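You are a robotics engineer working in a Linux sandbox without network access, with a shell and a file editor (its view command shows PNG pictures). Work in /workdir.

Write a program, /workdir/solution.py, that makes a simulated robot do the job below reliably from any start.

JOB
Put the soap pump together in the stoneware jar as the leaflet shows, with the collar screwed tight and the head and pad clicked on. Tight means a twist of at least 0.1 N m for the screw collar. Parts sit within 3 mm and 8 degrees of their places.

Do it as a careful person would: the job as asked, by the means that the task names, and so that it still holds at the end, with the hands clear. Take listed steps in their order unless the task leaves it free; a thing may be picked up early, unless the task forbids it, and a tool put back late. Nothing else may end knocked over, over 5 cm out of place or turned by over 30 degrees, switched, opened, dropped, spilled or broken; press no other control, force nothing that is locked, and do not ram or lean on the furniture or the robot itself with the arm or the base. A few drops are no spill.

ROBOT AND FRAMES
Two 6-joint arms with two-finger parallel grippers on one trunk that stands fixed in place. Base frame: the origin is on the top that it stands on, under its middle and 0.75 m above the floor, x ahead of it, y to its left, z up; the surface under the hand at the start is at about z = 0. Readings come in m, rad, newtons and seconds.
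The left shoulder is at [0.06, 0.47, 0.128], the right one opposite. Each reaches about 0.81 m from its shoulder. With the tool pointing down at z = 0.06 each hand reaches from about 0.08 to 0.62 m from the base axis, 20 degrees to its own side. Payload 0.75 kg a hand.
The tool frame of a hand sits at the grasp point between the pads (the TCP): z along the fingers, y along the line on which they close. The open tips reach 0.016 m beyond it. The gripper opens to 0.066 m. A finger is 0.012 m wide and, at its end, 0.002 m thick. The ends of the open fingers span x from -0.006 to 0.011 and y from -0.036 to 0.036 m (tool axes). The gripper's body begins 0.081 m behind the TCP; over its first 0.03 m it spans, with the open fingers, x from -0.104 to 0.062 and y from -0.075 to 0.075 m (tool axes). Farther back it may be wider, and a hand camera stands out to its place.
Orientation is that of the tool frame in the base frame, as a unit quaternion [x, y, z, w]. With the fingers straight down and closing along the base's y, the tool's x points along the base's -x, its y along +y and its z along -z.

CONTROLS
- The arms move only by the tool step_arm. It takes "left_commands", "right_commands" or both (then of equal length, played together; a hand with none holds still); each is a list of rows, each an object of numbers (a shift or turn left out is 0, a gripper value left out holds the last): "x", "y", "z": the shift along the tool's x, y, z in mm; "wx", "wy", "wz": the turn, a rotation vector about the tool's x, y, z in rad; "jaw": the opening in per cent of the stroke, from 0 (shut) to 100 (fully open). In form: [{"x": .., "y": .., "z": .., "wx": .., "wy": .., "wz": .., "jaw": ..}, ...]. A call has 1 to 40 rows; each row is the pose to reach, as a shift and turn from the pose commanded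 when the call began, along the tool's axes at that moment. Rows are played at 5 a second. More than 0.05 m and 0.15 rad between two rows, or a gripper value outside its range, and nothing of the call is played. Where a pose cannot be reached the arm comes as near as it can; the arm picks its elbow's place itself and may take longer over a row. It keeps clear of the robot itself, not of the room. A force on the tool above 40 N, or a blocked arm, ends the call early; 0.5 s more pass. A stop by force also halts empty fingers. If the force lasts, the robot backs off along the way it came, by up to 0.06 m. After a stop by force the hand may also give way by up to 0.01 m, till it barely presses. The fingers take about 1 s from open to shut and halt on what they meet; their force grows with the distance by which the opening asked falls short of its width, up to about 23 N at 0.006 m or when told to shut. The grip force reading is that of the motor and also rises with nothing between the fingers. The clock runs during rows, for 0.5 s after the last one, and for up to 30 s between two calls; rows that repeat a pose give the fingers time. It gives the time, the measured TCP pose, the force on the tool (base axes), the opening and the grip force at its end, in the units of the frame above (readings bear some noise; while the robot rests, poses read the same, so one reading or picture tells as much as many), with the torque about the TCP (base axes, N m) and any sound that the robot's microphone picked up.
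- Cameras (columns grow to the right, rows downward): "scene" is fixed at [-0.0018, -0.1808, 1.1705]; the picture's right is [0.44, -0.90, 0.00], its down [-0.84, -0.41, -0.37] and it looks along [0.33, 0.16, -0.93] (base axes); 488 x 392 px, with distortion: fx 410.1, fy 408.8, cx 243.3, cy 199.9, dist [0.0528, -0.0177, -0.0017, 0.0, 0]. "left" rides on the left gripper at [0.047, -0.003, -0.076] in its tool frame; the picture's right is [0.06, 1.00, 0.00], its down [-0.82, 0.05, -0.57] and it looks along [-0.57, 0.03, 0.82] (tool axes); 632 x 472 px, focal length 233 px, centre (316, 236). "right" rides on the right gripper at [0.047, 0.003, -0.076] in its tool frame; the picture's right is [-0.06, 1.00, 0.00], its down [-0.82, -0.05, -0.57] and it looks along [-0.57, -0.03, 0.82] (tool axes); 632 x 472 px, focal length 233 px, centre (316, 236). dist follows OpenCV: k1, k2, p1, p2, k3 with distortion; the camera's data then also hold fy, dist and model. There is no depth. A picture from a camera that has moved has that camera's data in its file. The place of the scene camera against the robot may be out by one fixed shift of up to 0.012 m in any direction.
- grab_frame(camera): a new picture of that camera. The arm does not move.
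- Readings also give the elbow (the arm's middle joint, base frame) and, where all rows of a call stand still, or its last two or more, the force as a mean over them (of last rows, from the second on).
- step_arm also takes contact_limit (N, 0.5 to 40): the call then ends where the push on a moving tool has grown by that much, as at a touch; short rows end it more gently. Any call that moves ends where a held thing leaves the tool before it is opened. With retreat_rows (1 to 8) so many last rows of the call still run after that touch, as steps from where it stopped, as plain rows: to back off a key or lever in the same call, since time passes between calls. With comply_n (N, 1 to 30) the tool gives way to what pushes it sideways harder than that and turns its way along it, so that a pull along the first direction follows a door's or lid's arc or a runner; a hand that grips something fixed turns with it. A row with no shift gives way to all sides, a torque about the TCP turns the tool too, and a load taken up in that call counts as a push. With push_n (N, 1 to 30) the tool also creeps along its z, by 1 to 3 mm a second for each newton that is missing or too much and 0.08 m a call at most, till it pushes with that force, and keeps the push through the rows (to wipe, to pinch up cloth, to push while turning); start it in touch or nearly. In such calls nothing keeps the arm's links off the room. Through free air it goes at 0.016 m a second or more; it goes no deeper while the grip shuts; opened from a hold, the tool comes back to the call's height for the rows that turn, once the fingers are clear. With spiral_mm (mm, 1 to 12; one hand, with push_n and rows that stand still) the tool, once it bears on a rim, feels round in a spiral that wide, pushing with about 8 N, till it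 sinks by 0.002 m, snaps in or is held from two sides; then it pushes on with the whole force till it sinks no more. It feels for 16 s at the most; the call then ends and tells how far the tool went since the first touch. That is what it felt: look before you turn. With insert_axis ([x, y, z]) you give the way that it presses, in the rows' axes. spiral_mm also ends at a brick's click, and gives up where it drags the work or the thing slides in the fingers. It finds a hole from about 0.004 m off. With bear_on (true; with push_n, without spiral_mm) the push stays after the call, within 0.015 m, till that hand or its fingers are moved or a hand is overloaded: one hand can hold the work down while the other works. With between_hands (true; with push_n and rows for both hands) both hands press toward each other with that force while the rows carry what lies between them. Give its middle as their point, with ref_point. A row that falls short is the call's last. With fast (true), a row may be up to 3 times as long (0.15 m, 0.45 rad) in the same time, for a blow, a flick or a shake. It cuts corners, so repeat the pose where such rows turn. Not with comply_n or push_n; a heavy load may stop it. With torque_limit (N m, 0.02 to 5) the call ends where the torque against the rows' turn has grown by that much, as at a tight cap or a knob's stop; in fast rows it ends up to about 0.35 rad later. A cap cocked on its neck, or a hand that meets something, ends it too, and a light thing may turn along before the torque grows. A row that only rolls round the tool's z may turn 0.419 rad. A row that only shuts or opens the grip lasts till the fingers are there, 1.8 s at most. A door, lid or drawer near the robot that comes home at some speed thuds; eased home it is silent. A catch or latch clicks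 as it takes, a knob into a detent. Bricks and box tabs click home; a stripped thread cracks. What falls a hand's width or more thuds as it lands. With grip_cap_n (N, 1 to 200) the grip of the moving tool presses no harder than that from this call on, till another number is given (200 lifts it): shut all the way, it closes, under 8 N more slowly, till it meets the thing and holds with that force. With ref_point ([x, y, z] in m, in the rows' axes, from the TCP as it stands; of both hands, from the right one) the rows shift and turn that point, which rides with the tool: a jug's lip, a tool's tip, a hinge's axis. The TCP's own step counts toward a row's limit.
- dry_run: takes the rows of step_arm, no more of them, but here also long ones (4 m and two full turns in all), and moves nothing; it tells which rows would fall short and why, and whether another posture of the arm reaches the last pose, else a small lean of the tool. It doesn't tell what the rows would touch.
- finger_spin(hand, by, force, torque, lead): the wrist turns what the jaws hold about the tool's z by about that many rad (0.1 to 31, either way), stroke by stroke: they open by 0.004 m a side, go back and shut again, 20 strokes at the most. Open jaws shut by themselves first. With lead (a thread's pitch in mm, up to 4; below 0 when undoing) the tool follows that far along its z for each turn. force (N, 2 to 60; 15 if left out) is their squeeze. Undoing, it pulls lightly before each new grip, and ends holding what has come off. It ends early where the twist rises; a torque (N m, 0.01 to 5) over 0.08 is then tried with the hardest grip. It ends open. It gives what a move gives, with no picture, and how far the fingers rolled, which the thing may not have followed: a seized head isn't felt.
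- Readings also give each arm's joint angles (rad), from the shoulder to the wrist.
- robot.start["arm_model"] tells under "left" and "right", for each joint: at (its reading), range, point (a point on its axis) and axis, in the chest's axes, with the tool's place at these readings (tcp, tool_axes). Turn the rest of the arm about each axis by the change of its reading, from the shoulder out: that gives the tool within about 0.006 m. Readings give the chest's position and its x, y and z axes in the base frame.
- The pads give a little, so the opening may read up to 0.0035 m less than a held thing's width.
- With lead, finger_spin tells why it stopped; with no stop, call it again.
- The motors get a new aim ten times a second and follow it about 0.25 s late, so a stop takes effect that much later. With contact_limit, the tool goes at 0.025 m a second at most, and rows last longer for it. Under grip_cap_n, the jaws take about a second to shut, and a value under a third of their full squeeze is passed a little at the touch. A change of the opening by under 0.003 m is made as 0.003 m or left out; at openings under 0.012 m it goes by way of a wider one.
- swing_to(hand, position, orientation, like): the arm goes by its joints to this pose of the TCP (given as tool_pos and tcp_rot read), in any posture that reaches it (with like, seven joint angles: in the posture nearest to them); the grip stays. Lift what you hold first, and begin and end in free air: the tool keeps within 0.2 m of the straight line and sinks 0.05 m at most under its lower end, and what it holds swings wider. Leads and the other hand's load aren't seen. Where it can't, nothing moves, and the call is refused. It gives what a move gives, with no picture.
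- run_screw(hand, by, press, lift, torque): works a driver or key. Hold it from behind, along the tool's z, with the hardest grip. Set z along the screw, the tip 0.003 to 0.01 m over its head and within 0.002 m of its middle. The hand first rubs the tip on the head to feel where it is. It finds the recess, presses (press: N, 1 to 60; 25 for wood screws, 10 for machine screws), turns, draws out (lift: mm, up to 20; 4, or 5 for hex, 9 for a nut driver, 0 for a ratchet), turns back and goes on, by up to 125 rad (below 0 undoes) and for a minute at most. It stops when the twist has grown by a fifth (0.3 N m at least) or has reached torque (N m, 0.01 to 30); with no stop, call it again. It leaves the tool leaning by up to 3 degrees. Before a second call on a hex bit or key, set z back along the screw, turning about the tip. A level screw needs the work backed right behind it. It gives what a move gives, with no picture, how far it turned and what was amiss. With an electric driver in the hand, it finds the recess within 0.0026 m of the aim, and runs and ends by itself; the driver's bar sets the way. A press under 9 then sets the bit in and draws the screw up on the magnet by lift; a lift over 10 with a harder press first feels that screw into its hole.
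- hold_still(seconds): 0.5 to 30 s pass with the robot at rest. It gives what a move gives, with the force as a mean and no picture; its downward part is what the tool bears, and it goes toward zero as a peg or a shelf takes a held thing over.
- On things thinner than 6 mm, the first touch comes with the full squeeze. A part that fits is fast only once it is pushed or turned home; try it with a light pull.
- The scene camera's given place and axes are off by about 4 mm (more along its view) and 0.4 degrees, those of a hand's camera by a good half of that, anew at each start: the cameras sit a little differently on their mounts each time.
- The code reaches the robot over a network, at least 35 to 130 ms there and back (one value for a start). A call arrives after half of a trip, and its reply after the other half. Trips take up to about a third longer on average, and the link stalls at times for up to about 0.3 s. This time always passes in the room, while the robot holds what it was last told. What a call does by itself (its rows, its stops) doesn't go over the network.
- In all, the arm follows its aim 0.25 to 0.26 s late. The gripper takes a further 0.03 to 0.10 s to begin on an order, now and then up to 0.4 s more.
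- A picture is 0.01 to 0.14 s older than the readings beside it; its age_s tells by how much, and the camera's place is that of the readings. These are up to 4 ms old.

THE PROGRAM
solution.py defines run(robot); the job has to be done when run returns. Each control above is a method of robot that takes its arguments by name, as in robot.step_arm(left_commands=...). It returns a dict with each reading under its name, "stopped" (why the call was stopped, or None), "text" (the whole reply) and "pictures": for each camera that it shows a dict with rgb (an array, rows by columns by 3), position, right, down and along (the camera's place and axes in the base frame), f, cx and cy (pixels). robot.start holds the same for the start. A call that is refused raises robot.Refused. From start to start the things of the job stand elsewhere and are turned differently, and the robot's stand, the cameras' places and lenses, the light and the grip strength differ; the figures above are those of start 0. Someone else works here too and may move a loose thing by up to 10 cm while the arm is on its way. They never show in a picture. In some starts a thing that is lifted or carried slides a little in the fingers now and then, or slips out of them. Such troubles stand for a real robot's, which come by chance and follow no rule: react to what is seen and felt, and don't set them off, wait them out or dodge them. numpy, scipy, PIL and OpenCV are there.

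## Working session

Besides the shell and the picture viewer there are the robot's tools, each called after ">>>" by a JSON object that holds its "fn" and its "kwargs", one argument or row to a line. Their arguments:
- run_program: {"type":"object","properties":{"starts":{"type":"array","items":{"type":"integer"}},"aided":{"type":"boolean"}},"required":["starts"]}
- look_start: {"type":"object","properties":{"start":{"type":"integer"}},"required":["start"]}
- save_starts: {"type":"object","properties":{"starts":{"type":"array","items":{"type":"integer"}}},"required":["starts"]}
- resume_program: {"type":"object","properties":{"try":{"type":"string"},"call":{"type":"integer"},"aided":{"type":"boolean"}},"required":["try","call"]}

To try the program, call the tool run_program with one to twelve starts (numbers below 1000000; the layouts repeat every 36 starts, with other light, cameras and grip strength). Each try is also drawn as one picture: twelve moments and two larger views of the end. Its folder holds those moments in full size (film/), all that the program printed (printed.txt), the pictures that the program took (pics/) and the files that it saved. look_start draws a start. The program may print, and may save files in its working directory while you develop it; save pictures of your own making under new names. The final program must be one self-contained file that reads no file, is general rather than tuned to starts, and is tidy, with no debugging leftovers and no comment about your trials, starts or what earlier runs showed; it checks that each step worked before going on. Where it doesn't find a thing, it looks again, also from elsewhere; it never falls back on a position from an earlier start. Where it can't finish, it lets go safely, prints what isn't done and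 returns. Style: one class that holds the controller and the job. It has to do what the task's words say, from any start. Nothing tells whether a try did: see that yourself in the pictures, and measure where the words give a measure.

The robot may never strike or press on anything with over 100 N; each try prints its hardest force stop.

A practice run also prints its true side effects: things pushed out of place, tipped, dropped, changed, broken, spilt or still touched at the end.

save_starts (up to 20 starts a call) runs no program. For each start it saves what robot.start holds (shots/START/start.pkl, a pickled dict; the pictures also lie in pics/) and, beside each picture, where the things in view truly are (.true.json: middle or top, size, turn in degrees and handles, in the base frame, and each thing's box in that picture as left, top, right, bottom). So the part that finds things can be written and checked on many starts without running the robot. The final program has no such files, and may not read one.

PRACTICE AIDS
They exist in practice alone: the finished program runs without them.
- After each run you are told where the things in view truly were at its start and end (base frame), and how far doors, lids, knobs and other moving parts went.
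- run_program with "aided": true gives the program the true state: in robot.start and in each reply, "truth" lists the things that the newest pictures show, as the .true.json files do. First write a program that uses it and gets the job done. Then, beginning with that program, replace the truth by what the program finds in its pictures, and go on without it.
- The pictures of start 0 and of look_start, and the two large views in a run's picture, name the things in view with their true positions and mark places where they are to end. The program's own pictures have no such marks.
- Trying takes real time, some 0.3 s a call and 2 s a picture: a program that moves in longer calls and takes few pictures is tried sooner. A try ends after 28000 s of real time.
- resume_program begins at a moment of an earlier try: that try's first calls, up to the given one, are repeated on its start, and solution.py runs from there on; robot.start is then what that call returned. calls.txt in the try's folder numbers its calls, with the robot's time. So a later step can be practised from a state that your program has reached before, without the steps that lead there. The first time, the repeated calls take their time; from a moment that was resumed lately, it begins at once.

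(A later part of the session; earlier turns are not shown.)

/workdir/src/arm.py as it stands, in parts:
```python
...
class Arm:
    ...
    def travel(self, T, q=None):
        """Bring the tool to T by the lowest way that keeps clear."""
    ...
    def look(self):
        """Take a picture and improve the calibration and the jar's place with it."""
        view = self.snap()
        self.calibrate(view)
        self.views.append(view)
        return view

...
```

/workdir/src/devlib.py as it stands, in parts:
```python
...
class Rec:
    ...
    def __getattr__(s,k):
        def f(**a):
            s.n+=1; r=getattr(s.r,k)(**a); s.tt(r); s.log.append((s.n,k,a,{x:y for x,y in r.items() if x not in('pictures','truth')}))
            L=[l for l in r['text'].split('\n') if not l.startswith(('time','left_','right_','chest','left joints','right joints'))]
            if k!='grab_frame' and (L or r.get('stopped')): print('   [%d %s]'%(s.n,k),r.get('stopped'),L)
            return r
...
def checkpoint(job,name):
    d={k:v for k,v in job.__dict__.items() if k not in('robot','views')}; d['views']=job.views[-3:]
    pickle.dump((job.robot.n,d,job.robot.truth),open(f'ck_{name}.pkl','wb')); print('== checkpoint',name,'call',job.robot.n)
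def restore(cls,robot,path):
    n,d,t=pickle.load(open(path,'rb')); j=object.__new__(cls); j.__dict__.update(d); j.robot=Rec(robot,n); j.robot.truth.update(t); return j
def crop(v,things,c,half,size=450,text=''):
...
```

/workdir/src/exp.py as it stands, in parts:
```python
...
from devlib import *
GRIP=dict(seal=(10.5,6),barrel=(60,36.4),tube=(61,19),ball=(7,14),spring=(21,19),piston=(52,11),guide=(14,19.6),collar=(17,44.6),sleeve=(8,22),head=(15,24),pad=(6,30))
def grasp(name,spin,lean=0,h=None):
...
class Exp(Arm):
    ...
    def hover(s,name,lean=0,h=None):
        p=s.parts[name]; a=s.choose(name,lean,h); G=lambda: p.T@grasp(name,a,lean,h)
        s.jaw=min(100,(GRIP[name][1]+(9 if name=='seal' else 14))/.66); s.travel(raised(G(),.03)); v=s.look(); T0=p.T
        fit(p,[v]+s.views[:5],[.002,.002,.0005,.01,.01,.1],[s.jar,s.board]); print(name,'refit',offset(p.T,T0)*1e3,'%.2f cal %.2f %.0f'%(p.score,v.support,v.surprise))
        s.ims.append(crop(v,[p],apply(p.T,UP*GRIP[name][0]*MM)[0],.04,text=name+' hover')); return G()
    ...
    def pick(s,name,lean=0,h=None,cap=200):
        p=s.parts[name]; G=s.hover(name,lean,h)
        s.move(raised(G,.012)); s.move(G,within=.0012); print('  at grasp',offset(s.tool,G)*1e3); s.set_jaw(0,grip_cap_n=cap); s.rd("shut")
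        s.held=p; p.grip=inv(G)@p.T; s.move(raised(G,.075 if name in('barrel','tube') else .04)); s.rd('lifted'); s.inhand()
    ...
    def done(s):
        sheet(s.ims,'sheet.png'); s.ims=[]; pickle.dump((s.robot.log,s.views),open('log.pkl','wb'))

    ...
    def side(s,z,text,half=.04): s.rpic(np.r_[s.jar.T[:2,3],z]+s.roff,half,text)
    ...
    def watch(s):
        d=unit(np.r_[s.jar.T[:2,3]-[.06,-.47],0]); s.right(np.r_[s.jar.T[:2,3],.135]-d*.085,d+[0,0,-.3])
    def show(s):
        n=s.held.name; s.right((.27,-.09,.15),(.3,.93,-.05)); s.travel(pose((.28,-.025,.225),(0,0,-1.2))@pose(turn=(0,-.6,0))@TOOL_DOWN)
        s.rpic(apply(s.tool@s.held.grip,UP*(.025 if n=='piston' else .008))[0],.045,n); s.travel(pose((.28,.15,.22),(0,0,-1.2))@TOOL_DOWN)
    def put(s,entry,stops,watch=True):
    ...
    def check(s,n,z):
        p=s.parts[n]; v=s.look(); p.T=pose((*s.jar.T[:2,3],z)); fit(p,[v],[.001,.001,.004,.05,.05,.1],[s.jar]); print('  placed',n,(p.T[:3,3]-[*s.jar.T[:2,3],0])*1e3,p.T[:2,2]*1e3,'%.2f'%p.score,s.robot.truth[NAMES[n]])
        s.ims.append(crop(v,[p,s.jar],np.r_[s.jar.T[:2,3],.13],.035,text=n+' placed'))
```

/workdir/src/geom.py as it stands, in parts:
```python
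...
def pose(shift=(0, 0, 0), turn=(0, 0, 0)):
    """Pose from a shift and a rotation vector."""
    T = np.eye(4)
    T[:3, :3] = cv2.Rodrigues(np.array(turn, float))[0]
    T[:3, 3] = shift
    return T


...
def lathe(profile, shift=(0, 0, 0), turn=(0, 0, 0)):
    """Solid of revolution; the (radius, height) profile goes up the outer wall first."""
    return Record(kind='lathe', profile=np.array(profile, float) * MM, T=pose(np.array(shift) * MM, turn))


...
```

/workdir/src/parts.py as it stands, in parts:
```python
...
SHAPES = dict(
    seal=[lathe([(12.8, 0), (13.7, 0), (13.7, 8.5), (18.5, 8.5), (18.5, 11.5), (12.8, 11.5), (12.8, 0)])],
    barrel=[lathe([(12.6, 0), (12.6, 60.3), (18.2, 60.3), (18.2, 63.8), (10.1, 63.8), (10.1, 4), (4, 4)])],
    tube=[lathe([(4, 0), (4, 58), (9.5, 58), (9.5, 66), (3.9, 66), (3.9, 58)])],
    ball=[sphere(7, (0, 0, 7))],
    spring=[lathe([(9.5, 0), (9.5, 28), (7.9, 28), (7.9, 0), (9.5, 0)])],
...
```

>>> {"fn": "resume_program", "kwargs": {
  "try": "010_start0",
  "call": 14,
  "aided": true
}}

```text
start 0: the program ran to its end; ended at 126 s after 54 calls; force stops 0; side effects: none; picture: runs/013_start0/film.png
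truly, at the start (base frame, m): neck seal middle [0.265, 0.325, 0.013], turned -90.0 degrees; pump barrel middle [0.435, 0.33, 0.039], turned -90.0 degrees; dip tube middle [0.435, 0.27, 0.04], turned -90.0 degrees; valve ball middle [0.305, 0.206, 0.014], turned 45.0 degrees; pump spring middle [0.486, 0.224, 0.021], turned 169.0 degrees; piston middle [0.265, 0.005, 0.038], turned -90.0 degrees; guide ring middle [0.286, 0.131, 0.017], turned -117.0 degrees; lock sleeve middle [0.23, 0.135, 0.014], turned -88.0 degrees; screw collar middle [0.21, -0.033, 0.017], turned -24.0 degrees; spout head middle [0.504, -0.007, 0.013], turned 45.0 degrees; thumb pad middle [0.34, 0.325, 0.013], turned -90.0 degrees; bottle cap middle [0.3, -0.33, 0.081], turned -85.0 degrees; white spray button middle [0.399, 0.446, 0.109], slid to -0.0 (shut 0.0, open 0.005); spray hood middle [0.399, 0.446, 0.106], turned -25.0 degrees; bottle cap middle [0.39, -0.335, 0.081], turned -95.0 degrees; blue spray button middle [0.461, 0.436, 0.124], slid to -0.0 (shut 0.0, open 0.005)
truly, at the end (base frame, m): neck seal middle [0.38, 0.169, 0.124], turned -96.0 degrees; pump barrel middle [0.38, 0.17, 0.102], turned -114.0 degrees; dip tube middle [0.435, 0.27, 0.04], turned -90.0 degrees; valve ball middle [0.305, 0.206, 0.014], turned 45.0 degrees; pump spring middle [0.486, 0.224, 0.021], turned 169.0 degrees; piston middle [0.265, 0.005, 0.038], turned -90.0 degrees; guide ring middle [0.286, 0.131, 0.017], turned -117.0 degrees; lock sleeve middle [0.23, 0.135, 0.014], turned -88.0 degrees; screw collar middle [0.21, -0.033, 0.017], turned -24.0 degrees; spout head middle [0.504, -0.007, 0.013], turned 45.0 degrees; thumb pad middle [0.34, 0.325, 0.013], turned -90.0 degrees; stoneware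 jar middle [0.38, 0.17, 0.066], turned -90.0 degrees; bottle cap middle [0.3, -0.33, 0.081], turned -85.0 degrees; parts board middle [0.36, 0.17, 0.022], turned -90.0 degrees; jar lid middle [0.29, -0.2, 0.029], turned 0.0 degrees; medium travel bottle middle [0.3, -0.33, 0.043], turned -85.0 degrees
truly, parts that move: white spray button slides from 0 (shut) to 5 (open) mm: -0 at the start, -0 to -0 on the way, -0 at the end; blue spray button slides from 0 (shut) to 5 (open) mm: -0 at the start, -0 to -0 on the way, -0 at the end
n hand [  0.1   0.2   1.8 -21.9  10.2   0.5] 0.80 n=110 cal 0.58 1
   aligned part-jar [  0.6   0.2 128.6] axis [1.  2.9] gap 5.6 F [ 3.4 -3.8  1.7] lag [ 5.7 29.4  0.3 -1.   3.3  4.4]
   to 123 part-jar [  0.   -0.4 123.2] axis [-2.8  1.1] gap 5.6 F [ 0.4 -0.4  6.4] lag [-6.   3.4  2.2  2.   0.1  3.5]
   to 120 part-jar [  0.4  -0.7 122. ] axis [-3.9  4.8] gap 5.6 F [-1.3  0.6  5.8] lag [ 7.3  1.5 -1.  -1.6  1.9 -0.8]
   to 117 part-jar [  0.6  -0.5 120.7] axis [-3.9  7.1] gap 5.6 F [-1.4 -0.9  8.4] lag [ 5.7 -0.7 -3.5  5.8  5.  -7.6]
   to 114 part-jar [  1.3  -0.  118.3] axis [-10.   3.] gap 5.6 F [ 1.6  0.9 10.7] lag [-6.4 -2.  -4.  -1.4  5.  -3.8]
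   to 110 part-jar [  1.5   0.2 116.3] axis [-11.6   5.3] gap 5.9 F [ 1.8  1.6 12.3] lag [-7.3 -5.6 -5.3 -6.4  7.3 -3.1]
  in hand [ 0.3 -0.5 -2.7 69.8 23.9 -9. ] 0.63 n=115 cal 0.51 2
  placed seal [  0.1  -0.9 119.7] [ 92.4 117.7] 0.78 {'name': 'neck seal', 'centre': [0.38, 0.17, 0.126], 'size': [0.037, 0.037, 0.012], 'yaw': -96.0, 'tilt': 9, 'foot_top_z': [0.116, 0.136]}
== checkpoint seal call 43
choose barrel 340.0 0.40723866762007566 0.019144466015183707
barrel refit [-0.1 -0.1 -0.4 -1.2  0.  -0.1] 0.78 cal 0.62 1
  at grasp [ 0.1 -0.3  0.9 -2.9 -2.7  1.8]
   shut gap 34.3 grip 23.0 F [-0.2  0.7  0.2] tip [435.4 330.3  68.8]
   lifted gap 34.3 grip 23.2 F [-0.2  0.5 -3. ] tip [434.7 330.3 142.6]
  in hand [ -1.7   0.5   1.9  -7.1 -26.7  -1. ] 0.68 n=131 cal 0.63 1
  in hand [ 0.4 -0.6 -0.1  7.5  5.7  1. ] 0.61 n=130 cal 0.64 1
   aligned part-jar [  0.    0.  131.9] axis [1.8 0.1] gap 34.3 F [ 5.6 -4.9  2.8] lag [-4.  30.5  1.8  4.2  2.7 -7.3]
   to 120 part-jar [  1.8   0.2 123.3] axis [-8.3  2.2] gap 34.3 F [ 5.7 -3.2  4. ] lag [-6.2 26.2 -3.3 -1.   3.7 -9.3]
   to 100 part-jar [  1.5  -0.5 100.7] axis [-8.7  5. ] gap 34.0 F [ 1.7 -0.6  2.2] lag [-5.7  2.5  7.5 -3.8 -8.  -8.3]
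   to 85 part-jar [ 1.4 -0.6 86.7] axis [-7.9  3.2] gap 34.0 F [1.6 0.1 3.2] lag [-4.8  3.8  2.  -4.6 -1.9 -6.8]
   to 75 part-jar [ 1.  -0.6 75.5] axis [-4.7  2.6] gap 34.0 F [ 0.1 -0.7  0.9] lag [ 5.6  5.9  3.  -2.8 -2.3 -4.4]
   to 70 part-jar [ 1.  -1.  73.3] axis [-4.3  5. ] gap 34.3 F [ 0.3 -0.9  6.8] lag [ 5.2  4.  -3.4 -0.8  4.7  5.2]
  in hand [ -1.    0.7   0.2 -10.5 -16.3  -2.3] 0.62 n=129 cal 0.55 1
  placed barrel [-0.1 -0.2 69.9] [ 9.8 -3.7] 0.74 {'name': 'pump barrel', 'centre': [0.38, 0.17, 0.102], 'size': [0.036, 0.036, 0.064], 'yaw': -114.0, 'tilt': 0, 'foot_top_z': [0.07, 0.134]}
== checkpoint barrel call 68
```

View /workdir/runs/013_start0/sheet.png

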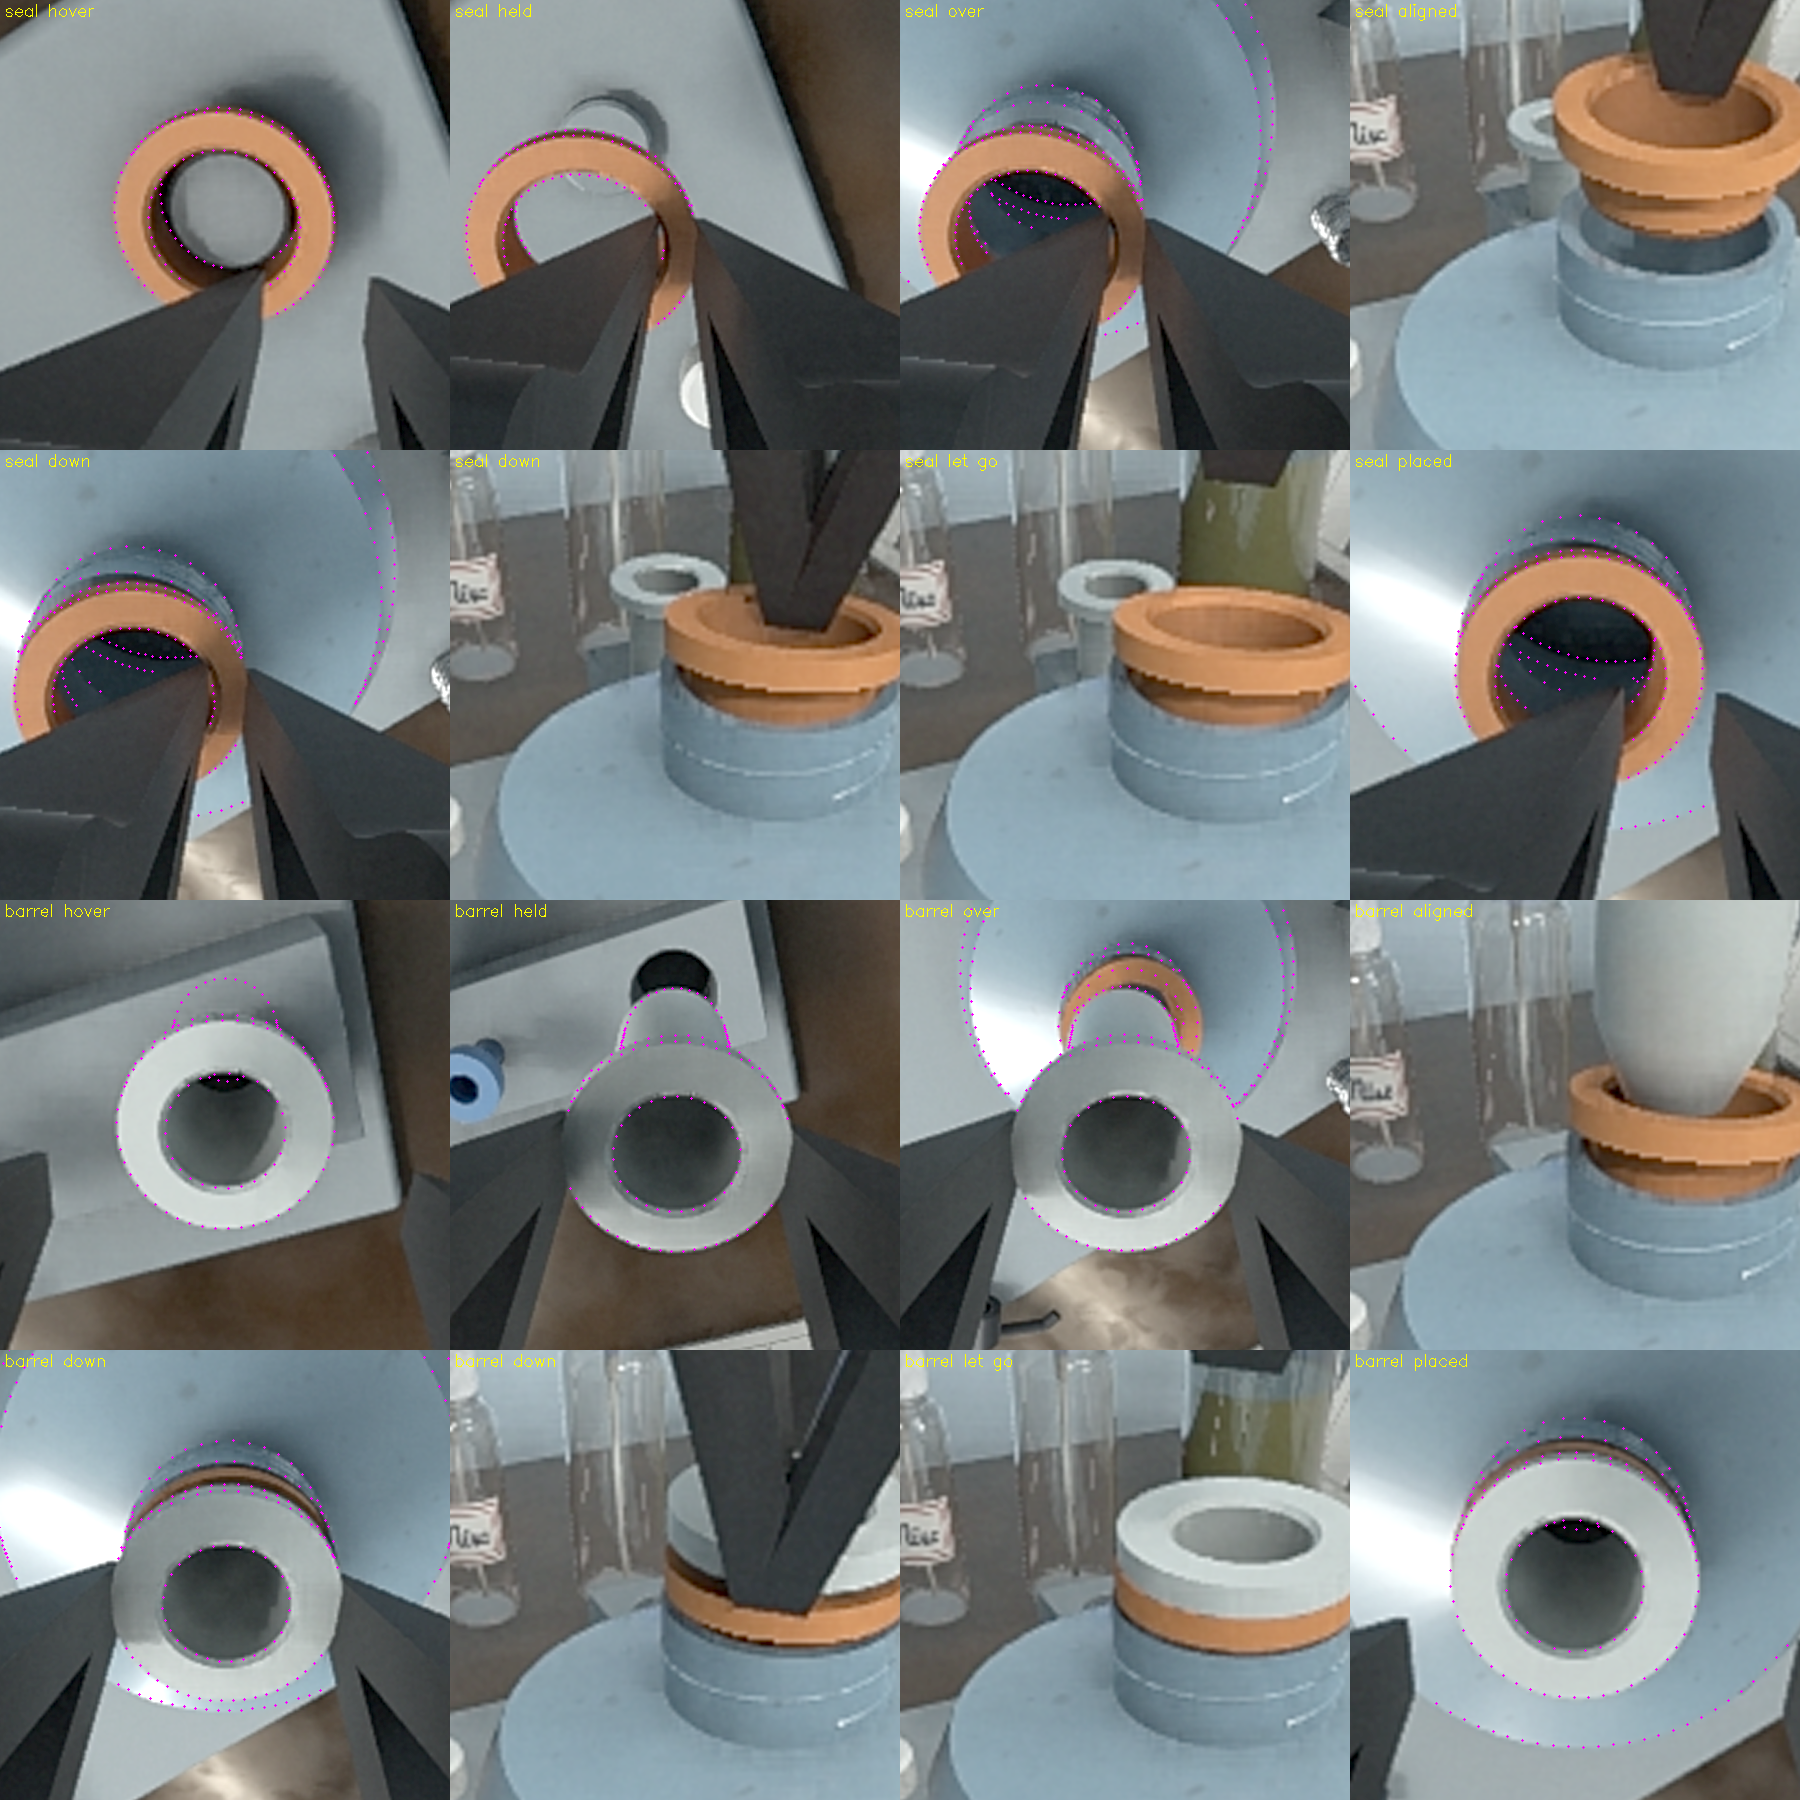

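```bash
cd /workdir
python - <<'E'
s=open('/workdir/src/parts.py').read()
a=s.index("    seal="); b=s.index("    ball=")
s=s[:a]+'''    seal=[lathe([(12.7, 0), (13.4, 0), (14.6, 1.5), (14.6, 7.3), (18.5, 7.3), (18.5, 11.8), (13.6, 11.8), (12.7, 10.8), (12.7, 0)])],
    barrel=[lathe([(4.5, 0), (7, 0), (12.3, 10), (12.3, 60), (18.2, 60), (18.2, 64), (11, 64), (10.1, 63), (10.1, 10), (4.5, 4)])],
    tube=[lathe([(0, 0), (3.8, 0), (3.8, 56), (9.5, 56), (9.5, 66), (4, 66), (4, 56)])],
'''+s[b:]
open('/workdir/src/parts.py','w').write(s)
s=open('/workdir/src/exp.py').read()
s=s.replace("tube=(61,19)","tube=(64,19)").replace("ball=(7,14)","ball=(8,14)").replace("guide=(14,19.6)","guide=(14.5,19.6)")
open('/workdir/src/exp.py','w').write(s)
s=open('/workdir/src/devlib.py').read()
s=s.replace("j.robot.truth.update(t); return j","j.robot.truth.update(t); j.ims=[]\n    import parts\n    for k,p in j.parts.items(): p.shape=parts.SHAPES[k]\n    return j")
open('/workdir/src/devlib.py','w').write(s)
E
cat > solution.py <<'E'
import sys; sys.path.insert(0,'/workdir/src')
from exp import *
def run(robot):
    s=restore(Exp,robot,'/workdir/runs/013_start0/ck_barrel.pkl')
    try:
        s.pick('tube'); s.put(.134,[.12,.10,.085,.079,.075]); s.check('tube',.024); checkpoint(s,'tube')
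        s.pick('ball'); s.put(.134,[.132]); s.check('ball',.085); checkpoint(s,'ball')
        s.pick('spring'); s.put(.134,[.131,.125,.119]); s.check('spring',.09); checkpoint(s,'spring')
    finally: s.done()
E
```

```text
(no output)
```

>>> {"fn": "resume_program", "kwargs": {
  "try": "013_start0",
  "call": 68,
  "aided": true
}}

```text
start 0: the program ran to its end; ended at 259 s after 86 calls; force stops 1, the hardest at 47 N; side effects: none; picture: runs/014_start0/film.png
truly, at the start (base frame, m): neck seal middle [0.265, 0.325, 0.013], turned -90.0 degrees; pump barrel middle [0.435, 0.33, 0.039], turned -90.0 degrees; dip tube middle [0.435, 0.27, 0.04], turned -90.0 degrees; valve ball middle [0.305, 0.206, 0.014], turned 45.0 degrees; pump spring middle [0.486, 0.224, 0.021], turned 169.0 degrees; piston middle [0.265, 0.005, 0.038], turned -90.0 degrees; guide ring middle [0.286, 0.131, 0.017], turned -117.0 degrees; lock sleeve middle [0.23, 0.135, 0.014], turned -88.0 degrees; screw collar middle [0.21, -0.033, 0.017], turned -24.0 degrees; spout head middle [0.504, -0.007, 0.013], turned 45.0 degrees; thumb pad middle [0.34, 0.325, 0.013], turned -90.0 degrees; bottle cap middle [0.3, -0.33, 0.081], turned -85.0 degrees; white spray button middle [0.399, 0.446, 0.109], slid to -0.0 (shut 0.0, open 0.005); spray hood middle [0.399, 0.446, 0.106], turned -25.0 degrees; bottle cap middle [0.39, -0.335, 0.081], turned -95.0 degrees; blue spray button middle [0.461, 0.436, 0.124], slid to -0.0 (shut 0.0, open 0.005)
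truly, at the end (base frame, m): neck seal middle [0.38, 0.169, 0.124], turned -96.0 degrees; pump barrel middle [0.381, 0.169, 0.102], turned -103.0 degrees; dip tube middle [0.383, 0.169, 0.056], turned -68.0 degrees; valve ball middle [0.306, 0.203, 0.014], turned 41.0 degrees; pump spring middle [0.381, 0.169, 0.103], turned 174.0 degrees; piston middle [0.265, 0.005, 0.038], turned -90.0 degrees; guide ring middle [0.286, 0.131, 0.017], turned -117.0 degrees; lock sleeve middle [0.23, 0.135, 0.014], turned -88.0 degrees; screw collar middle [0.21, -0.033, 0.017], turned -24.0 degrees; spout head middle [0.504, -0.007, 0.013], turned 45.0 degrees; thumb pad middle [0.34, 0.325, 0.013], turned -90.0 degrees; stoneware jar middle [0.38, 0.17, 0.066], turned -90.0 degrees; bottle cap middle [0.3, -0.33, 0.081], turned -85.0 degrees; parts board middle [0.36, 0.17, 0.022], turned -90.0 degrees; jar lid middle [0.29, -0.2, 0.029], turned 0.0 degrees; medium travel bottle middle [0.3, -0.33, 0.043], turned -85.0 degrees
truly, parts that move: white spray button slides from 0 (shut) to 5 (open) mm: -0 at the start, -0 to -0 on the way, -0 at the end; blue spray button slides from 0 (shut) to 5 (open) mm: -0 at the start, -0 to -0 on the way, -0 at the end
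03, 0.014], 'size': [0.014, 0.014, 0.014], 'yaw': 41.0, 'tilt': 23, 'foot_top_z': [0.004, 0.024]}
== checkpoint ball call 128
choose spring 330.0 0.5620220601786907 0.005523420991756858
   [129 step_arm] None ['stops so far: 1, the hardest at 47 N']
spring refit [-0.2  0.  -0.2  8.8  0.8  1.5] 0.66 cal 0.57 1
   [131 step_arm] None ['stops so far: 1, the hardest at 47 N']
   [132 step_arm] None ['stops so far: 1, the hardest at 47 N']
   [133 step_arm] None ['stops so far: 1, the hardest at 47 N']
   [134 step_arm] None ['stops so far: 1, the hardest at 47 N']
  at grasp [ 0.4 -0.7  0.7  1.4  0.3 -3.7]
   [135 step_arm] None ['stops so far: 1, the hardest at 47 N']
   shut gap 18.2 grip 23.1 F [ 0.3 -0.3 -0.2] tip [486.5 223.   29.2]
   [136 step_arm] None ['stops so far: 1, the hardest at 47 N']
   lifted gap 18.2 grip 22.8 F [-0.3 -0.5 -3.9] tip [485.2 223.9  66.6]
  in hand [  0.3   0.1  -0.1   1.7 -21.    0.2] 0.74 n=106 cal 0.53 2
   [138 step_arm] None ['stops so far: 1, the hardest at 47 N']
  in hand [ -0.6   0.5   1.3 -41.5 -30.5 -12.1] 0.70 n=107 cal 0.63 1
   [140 step_arm] None ['stops so far: 1, the hardest at 47 N']
   [141 step_arm] None ['stops so far: 1, the hardest at 47 N']
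   [142 step_arm] None ['stops so far: 1, the hardest at 47 N']
   aligned part-jar [ -0.4   0.1 136.6] axis [ 5.  -1.5] gap 18.2 F [-4.   3.8 -1.6] lag [ 4.2  2.5 11.3  2.3  2.8  8.2]
   [143 swing_to] None ['stops so far: 1, the hardest at 47 N']
   [145 step_arm] None ['stops so far: 1, the hardest at 47 N']
   to 131 part-jar [ -0.1   0.6 132.9] axis [-3.4 -0.6] gap 18.2 F [ 6.3 -4.8  1.4] lag [-5.1 24.1  1.6  1.5  2.   6.4]
   [146 step_arm] None ['stops so far: 1, the hardest at 47 N']
   to 125 part-jar [ -0.3   0.2 125.7] axis [-2.7 -1.6] gap 18.2 F [ 1.1 -0.1  1.6] lag [-4.  -2.4  2.2 -2.1  0.5  4.3]
   [147 step_arm] None ['stops so far: 1, the hardest at 47 N']
   to 119 part-jar [ -0.1  -0.3 119.2] axis [-1.6 -1.8] gap 18.2 F [ 0.7 -0.7  2. ] lag [ 6.5  0.1  0.2 -1.3  0.8  0.1]
  in hand [ -2.1   0.1   0.5   0.2 -56.9   2.5] 0.65 n=107 cal 0.58 1
   [150 step_arm] None ['stops so far: 1, the hardest at 47 N']
   [151 step_arm] None ['stops so far: 1, the hardest at 47 N']
   [153 swing_to] None ['stops so far: 1, the hardest at 47 N']
  placed spring [ 0.1  0.4 82.7] [ 54.1 -89.3] 0.43 {'name': 'pump spring', 'centre': [0.381, 0.169, 0.103], 'size': [0.019, 0.019, 0.028], 'yaw': 174.0, 'tilt': 3, 'foot_top_z': [0.089, 0.118]}
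== checkpoint spring call 154
```

```bash
cd /workdir; sed -i "s/'left joints','right joints'))/'left joints','right joints','stops so far'))/" src/devlib.py; grep -v "None \['stops so far" runs/014_start0/printed.txt | head -40 | cut -c1-330
```

```text
choose tube 330.0 0.5309151246403965 0.00963998303505564
tube refit [  0.5   0.2   0.2  -2.  -13.5   1.9] 0.66 cal 0.61 1
  at grasp [-0.4  0.2 -1.   4.1 -1.1  0.3]
   shut gap 18.2 grip 22.9 F [ 3.  -1.2  0.3] tip [433.4 271.2  70.4]
   lifted gap 18.2 grip 22.9 F [ 0.7 -0.1 -1.8] tip [435.3 272.2 146.7]
  in hand [-1.8  0.4 -0.8 -4.9  0.3  0. ] 0.64 n=91 cal 0.65 1
  in hand [ 0.8 -0.1 -0.7  1.9  5.1 -0.1] 0.62 n=90 cal 0.67 1
   aligned part-jar [ -0.1  -0.2 136.3] axis [-0.2 -2. ] gap 18.2 F [-3.9  2.9 -1.9] lag [ 6.9  9.1 17.3 -2.6 -2.9  9. ]
   to 120 part-jar [  0.6  -0.3 120.7] axis [-3.2  3.6] gap 18.2 F [ 4.8 -4.7  2.2] lag [ 5.1 26.6  5.1 -0.6 -2.   4.4]
   to 100 part-jar [  0.4  -0.6 100.5] axis [0.2 2.2] gap 18.2 F [0.6 0.  1.7] lag [-7.1  9.   0.1  0.7  2.7 -3.2]
   to 85 part-jar [-0.6 -0.5 84.8] axis [-2.6  0.1] gap 18.2 F [-0.4  0.3  1.9] lag [-3.3  5.8  7.2 -0.6 -1.9  4.2]
   to 79 part-jar [ 0.5  0.2 78.5] axis [-0.   2.7] gap 18.2 F [ 0.8 -0.4  1.6] lag [ 4.1  7.1  6.5  0.9 -2.3 -8. ]
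   to 75 part-jar [ 0.4  0.1 75.8] axis [-3.   0.4] gap 18.2 F [ 0.6 -0.4  1.8] lag [-6.1  6.   3.6 -0.6  1.  -4.6]
  in hand [ 0.5 -0.9 -0.7 12.2 -1.1 -0.5] 0.44 n=91 cal 0.58 1
  placed tube [ 0.1 -0.1 25.3] [-5.7 -0.3] 0.18 {'name': 'dip tube', 'centre': [0.38, 0.169, 0.056], 'size': [0.019, 0.019, 0.066], 'yaw': -94.0, 'tilt': 0, 'foot_top_z': [0.023, 0.089]}
== checkpoint tube call 98
choose ball 160.0 0.3226549515957165 -0.0008634503285373036
ball refit [-0.  0. -0. -0. -0.  0.] 0.55 cal 0.42 5
  at grasp [  0.6  -2.6   6.2 -13.3 -10.3   2.1]
   [108 step_arm] stopped in row 1 (left hand): the force on the tool passed its limit at 47 N (the readings are from after the stop); the commanded pose is now the measured one ['stops so far: 1, the hardest at 47 N', 'stopped in row 1 (left hand): the force on the tool passed its limit at 47 N (the readings are from after the 
   shut gap 0.0 grip 18.1 F [-0.2  1.   3.8] tip [307.9 202.2  24.6]
   lifted gap 0.0 grip 18.2 F [ 0.4 -0.2 -4.1] tip [307.3 205.3  60. ]
  in hand [-0.2 -0.6 -0.  -1.6  1.  -0. ] 0.05 n=7 cal 0.44 4
  in hand [ 0.1 -0.1  0.1 -0.4 -0.3  0. ] 0.09 n=5 cal 0.59 4
   aligned part-jar [  0.4   0.2 128. ] axis [ 14.5 -10.4] gap 0.0 F [ 0.6 -0.7  2. ] lag [ 5.1 -0.9  1.7  1.4  1.1 -2. ]
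   to 132 part-jar [  0.8   0.3 131.9] axis [ 3.7 -2.3] gap 0.0 F [ 5.3 -4.5  0.8] lag [-6.8 28.3 -6.6  2.6  9.6  7. ]
  in hand [-0.3  0.2 -0.1  0.5  1.1 -0. ] 0.11 n=6 cal 0.59 2
  placed ball [-1.   0.  80.4] [-17.9   0.8] 0.11 {'name': 'valve ball', 'centre': [0.306, 0.203, 0.014], 'size': [0.014, 0.014, 0.014], 'yaw': 41.0, 'tilt': 23, 'foot_top_z': [0.004, 0.024]}
== checkpoint ball call 128
choose spring 330.0 0.5620220601786907 0.005523420991756858
spring refit [-0.2  0.  -0.2  8.8  0.8  1.5] 0.66 cal 0.57 1
  at grasp [ 0.4 -0.7  0.7  1.4  0.3 -3.7]
   shut gap 18.2 grip 23.1 F [ 0.3 -0.3 -0.2] tip [486.5 223.   29.2]
   lifted gap 18.2 grip 22.8 F [-0.3 -0.5 -3.9] tip [485.2 223.9  66.6]
  in hand [  0.3   0.1  -0.1   1.7 -21.    0.2] 0.74 n=106 cal 0.53 2
  in hand [ -0.6   0.5   1.3 -41.5 -30.5 -12.1] 0.70 n=107 cal 0.63 1
   aligned part-jar [ -0.4   0.1 136.6] axis [ 5.  -1.5] gap 18.2 F [-4.   3.8 -1.6] lag [ 4.2  2.5 11.3  2.3  2.8  8.2]
   to 131 part-jar [ -0.1   0.6 132.9] axis [-3.4 -0.6] gap 18.2 F [ 6.3 -4.8  1.4] lag [-5.1 24.1  1.6  1.5  2.   6.4]
   to 125 part-jar [ -0.3   0.2 125.7] axis [-2.7 -1.6] gap 18.2 F [ 1.1 -0.1  1.6] lag [-4.  -2.4  2.2 -2.1  0.5  4.3]
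   to 119 part-jar [ -0.1  -0.3 119.2] axis [-1.6 -1.8] gap 18.2 F [ 0.7 -0.7  2. ] lag [ 6.5  0.1  0.2 -1.3  0.8  0.1]
```

View /workdir/runs/014_start0/sheet.png

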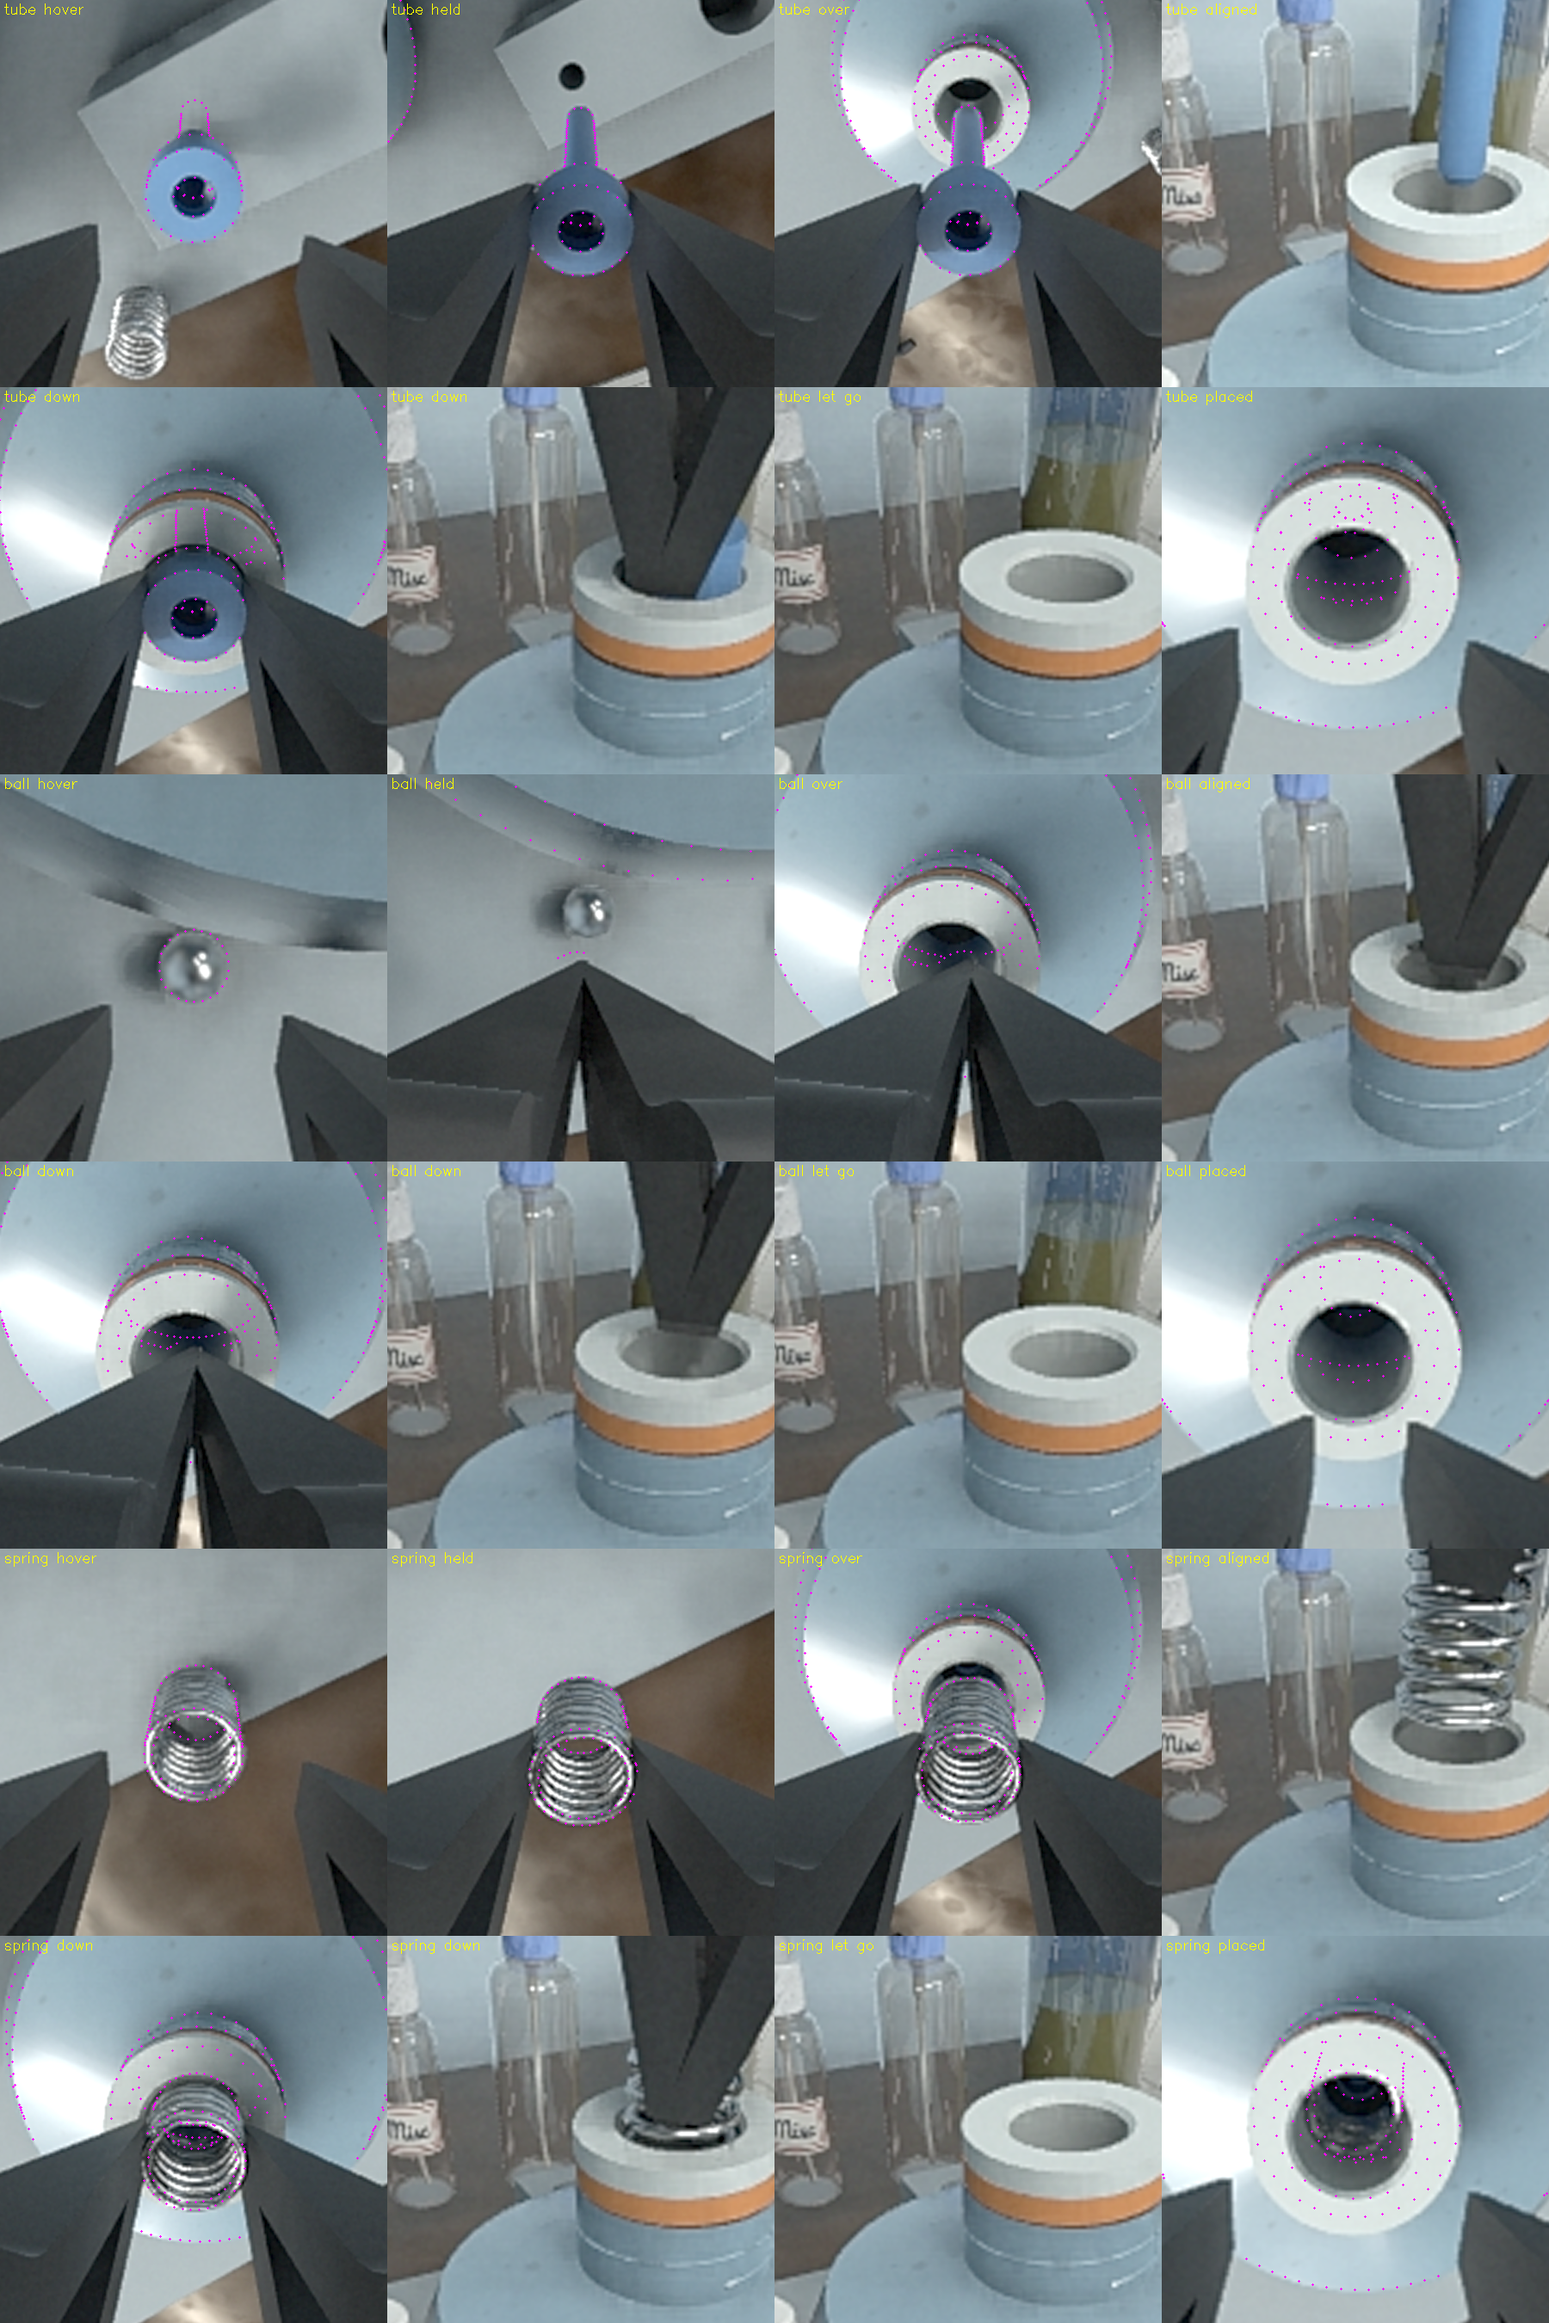

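```bash
cd /workdir
cat > solution.py <<'E'
import sys; sys.path.insert(0,'/workdir/src')
from exp import *
def run(robot):
    s=restore(Exp,robot,'/workdir/runs/014_start0/ck_spring.pkl')
    try:
        s.pick('piston'); s.show(); s.put(.134,[.131,.125,.119]); s.check('piston',.117); checkpoint(s,'piston')
        s.pick('guide'); s.show(); s.put(.179,[.175,.165,.15,.14,.134,.130]); s.check('guide',.129); checkpoint(s,'guide')
        p=s.parts['collar']
        for yaw in (-1.2,-2.4):
            s.travel(pose(p.T[:3,3]+[0,0,.09],(0,0,yaw))@TOOL_DOWN); s.look()
        fit(p,s.views[-2:],[.004]*3+[.2]*3,[s.board],reaches=(16,8,4,2)); print(p.T,p.score)
        s.pick('collar'); s.show(); checkpoint(s,'collar_held')
    finally: s.done()
E
sed -i 's/fit(p,\[v\]+s.views\[:5\],\[.002,.002,.0005,.01,.01,.1\]/fit(p,s.views[-3:],[.002,.002,.0005,.01,.01,.1]/' src/exp.py
```

```text
(no output)
```

>>> {"fn": "resume_program", "kwargs": {
  "try": "014_start0",
  "call": 154,
  "aided": true
}}

```text
start 0: the program crashed; ended at 395 s after 83 calls; force stops 1, the hardest at 47 N; side effects: pump collar is still touched; picture: runs/015_start0/film.png
truly, at the start (base frame, m): neck seal middle [0.265, 0.325, 0.013], turned -90.0 degrees; pump barrel middle [0.435, 0.33, 0.039], turned -90.0 degrees; dip tube middle [0.435, 0.27, 0.04], turned -90.0 degrees; valve ball middle [0.305, 0.206, 0.014], turned 45.0 degrees; pump spring middle [0.486, 0.224, 0.021], turned 169.0 degrees; piston middle [0.265, 0.005, 0.038], turned -90.0 degrees; guide ring middle [0.286, 0.131, 0.017], turned -117.0 degrees; lock sleeve middle [0.23, 0.135, 0.014], turned -88.0 degrees; screw collar middle [0.21, -0.033, 0.017], turned -24.0 degrees; spout head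 middle [0.504, -0.007, 0.013], turned 45.0 degrees; thumb pad middle [0.34, 0.325, 0.013], turned -90.0 degrees; bottle cap middle [0.3, -0.33, 0.081], turned -85.0 degrees; white spray button middle [0.399, 0.446, 0.109], slid to -0.0 (shut 0.0, open 0.005); spray hood middle [0.399, 0.446, 0.106], turned -25.0 degrees; bottle cap middle [0.39, -0.335, 0.081], turned -95.0 degrees; blue spray button middle [0.461, 0.436, 0.124], slid to -0.0 (shut 0.0, open 0.005)
truly, at the end (base frame, m): neck seal middle [0.38, 0.169, 0.123], turned -96.0 degrees; pump barrel middle [0.38, 0.17, 0.101], turned -103.0 degrees; piston middle [0.381, 0.168, 0.152], turned -60.0 degrees; guide ring middle [0.38, 0.169, 0.141], turned -96.0 degrees; lock sleeve middle [0.23, 0.135, 0.014], turned -88.0 degrees; screw collar middle [0.209, -0.034, 0.055], turned -25.0 degrees; spout head middle [0.504, -0.007, 0.013], turned 45.0 degrees; thumb pad middle [0.34, 0.325, 0.013], turned -90.0 degrees; bottle cap middle [0.3, -0.33, 0.081], turned -85.0 degrees; jar lid middle [0.29, -0.2, 0.029], turned 0.0 degrees; travel jar middle [0.29, -0.2, 0.016], turned 0.0 degrees; medium travel bottle middle [0.3, -0.33, 0.043], turned -85.0 degrees; bottle cap middle [0.39, -0.335, 0.081], turned -95.0 degrees; medium travel bottle middle [0.39, -0.335, 0.043], turned -95.0 degrees; sponge middle [0.42, -0.2, 0.016]; stoneware jar middle [0.38, 0.17, 0.066], turned -90.0 degrees
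truly, parts that move: white spray button slides from 0 (shut) to 5 (open) mm: -0 at the start, -0 to -0 on the way, -0 at the end; blue spray button slides from 0 (shut) to 5 (open) mm: -0 at the start, -0 to -0 on the way, -0 at the end
1.3 -0.1 -2. ]
   to 140 part-jar [  0.4  -0.6 139.3] axis [0.2 0. ] gap 19.1 F [-0.2 -0.3  2.5] lag [ 4.5  1.1 -2.7  1.5  1.8 -1.4]
   to 134 part-jar [  0.4  -0.2 133.8] axis [0.2 1.7] gap 19.1 F [ 5.7 -5.3  0.9] lag [ 3.3 24.5 -1.5  2.7  1.6 -1.1]
   to 130 part-jar [  0.3  -0.5 131.7] axis [-4.6  0.5] gap 19.1 F [-0.3  1.5  6.8] lag [-5.  -6.3 -3.9  2.5  3.8  5.5]
  in hand [-0.1  0.1  0.5 -8.   3.9 -2. ] 0.50 n=156 cal 0.60 0
  placed guide [ -0.4  -0.3 132.5] [ -3.4 -12.3] 0.59 {'name': 'guide ring', 'centre': [0.38, 0.169, 0.141], 'size': [0.032, 0.032, 0.019], 'yaw': -96.0, 'tilt': 3, 'foot_top_z': [0.13, 0.151]}
== checkpoint guide call 224
[[ 1.  -0.  -0.1  0.2]
 [-0.   1.  -0.1 -0. ]
 [ 0.1  0.1  1.   0. ]
 [ 0.   0.   0.   1. ]] 0.603663700881418
choose collar 280.0 0.3645151428255982 0.011960311542203238
collar refit [  0.8  -0.    0.6   4.2 -11.8 -69.6] 0.57 cal 0.60 5
  at grasp [ 0.6 -0.4  0.6 -2.4  0.1  0.4]
   shut gap 43.9 grip 23.4 F [ 0.8 -1.   4.2] tip [209.  -32.3  20.4]
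   lifted gap 43.9 grip 22.9 F [ 1.2 -1.3 -4. ] tip [208.4 -33.3  57.6]
  in hand [ -0.3  -0.5  -2.1  19.5 -41.4   4.3] 0.53 n=254 cal 0.62 4
Traceback (most recent call last):
  File "solution.py", line 12, in run
    s.pick('collar'); s.show(); checkpoint(s,'collar_held')
                      ~~~~~~^^
  File "/workdir/src/exp.py", line 72, in show
    n=s.held.name; s.right((.27,-.09,.15),(.3,.93,-.05)); s.travel(pose((.28,-.025,.225),(0,0,-1.2))@pose(turn=(0,-.6,0))@TOOL_DOWN)
                   ~~~~~~~^^^^^^^^^^^^^^^^^^^^^^^^^^^^^^
  File "/workdir/src/exp.py", line 49, in right
    s.robot.swing_to(hand='right',position=list(map(float,p)),orientation=Rotation.from_matrix(R).as_quat().tolist())
    ~~~~~~~~~~~~~~~~^^^^^^^^^^^^^^^^^^^^^^^^^^^^^^^^^^^^^^^^^^^^^^^^^^^^^^^^^^^^^^^^^^^^^^^^^^^^^^^^^^^^^^^^^^^^^^^^^
  File "/workdir/src/devlib.py", line 12, in f
    s.n+=1; r=getattr(s.r,k)(**a); s.tt(r); s.log.append((s.n,k,a,{x:y for x,y in r.items() if x not in('pictures','truth')}))
              ~~~~~~~~~~~~~~^^^^^
Refused: it found no way there; nothing moved
```

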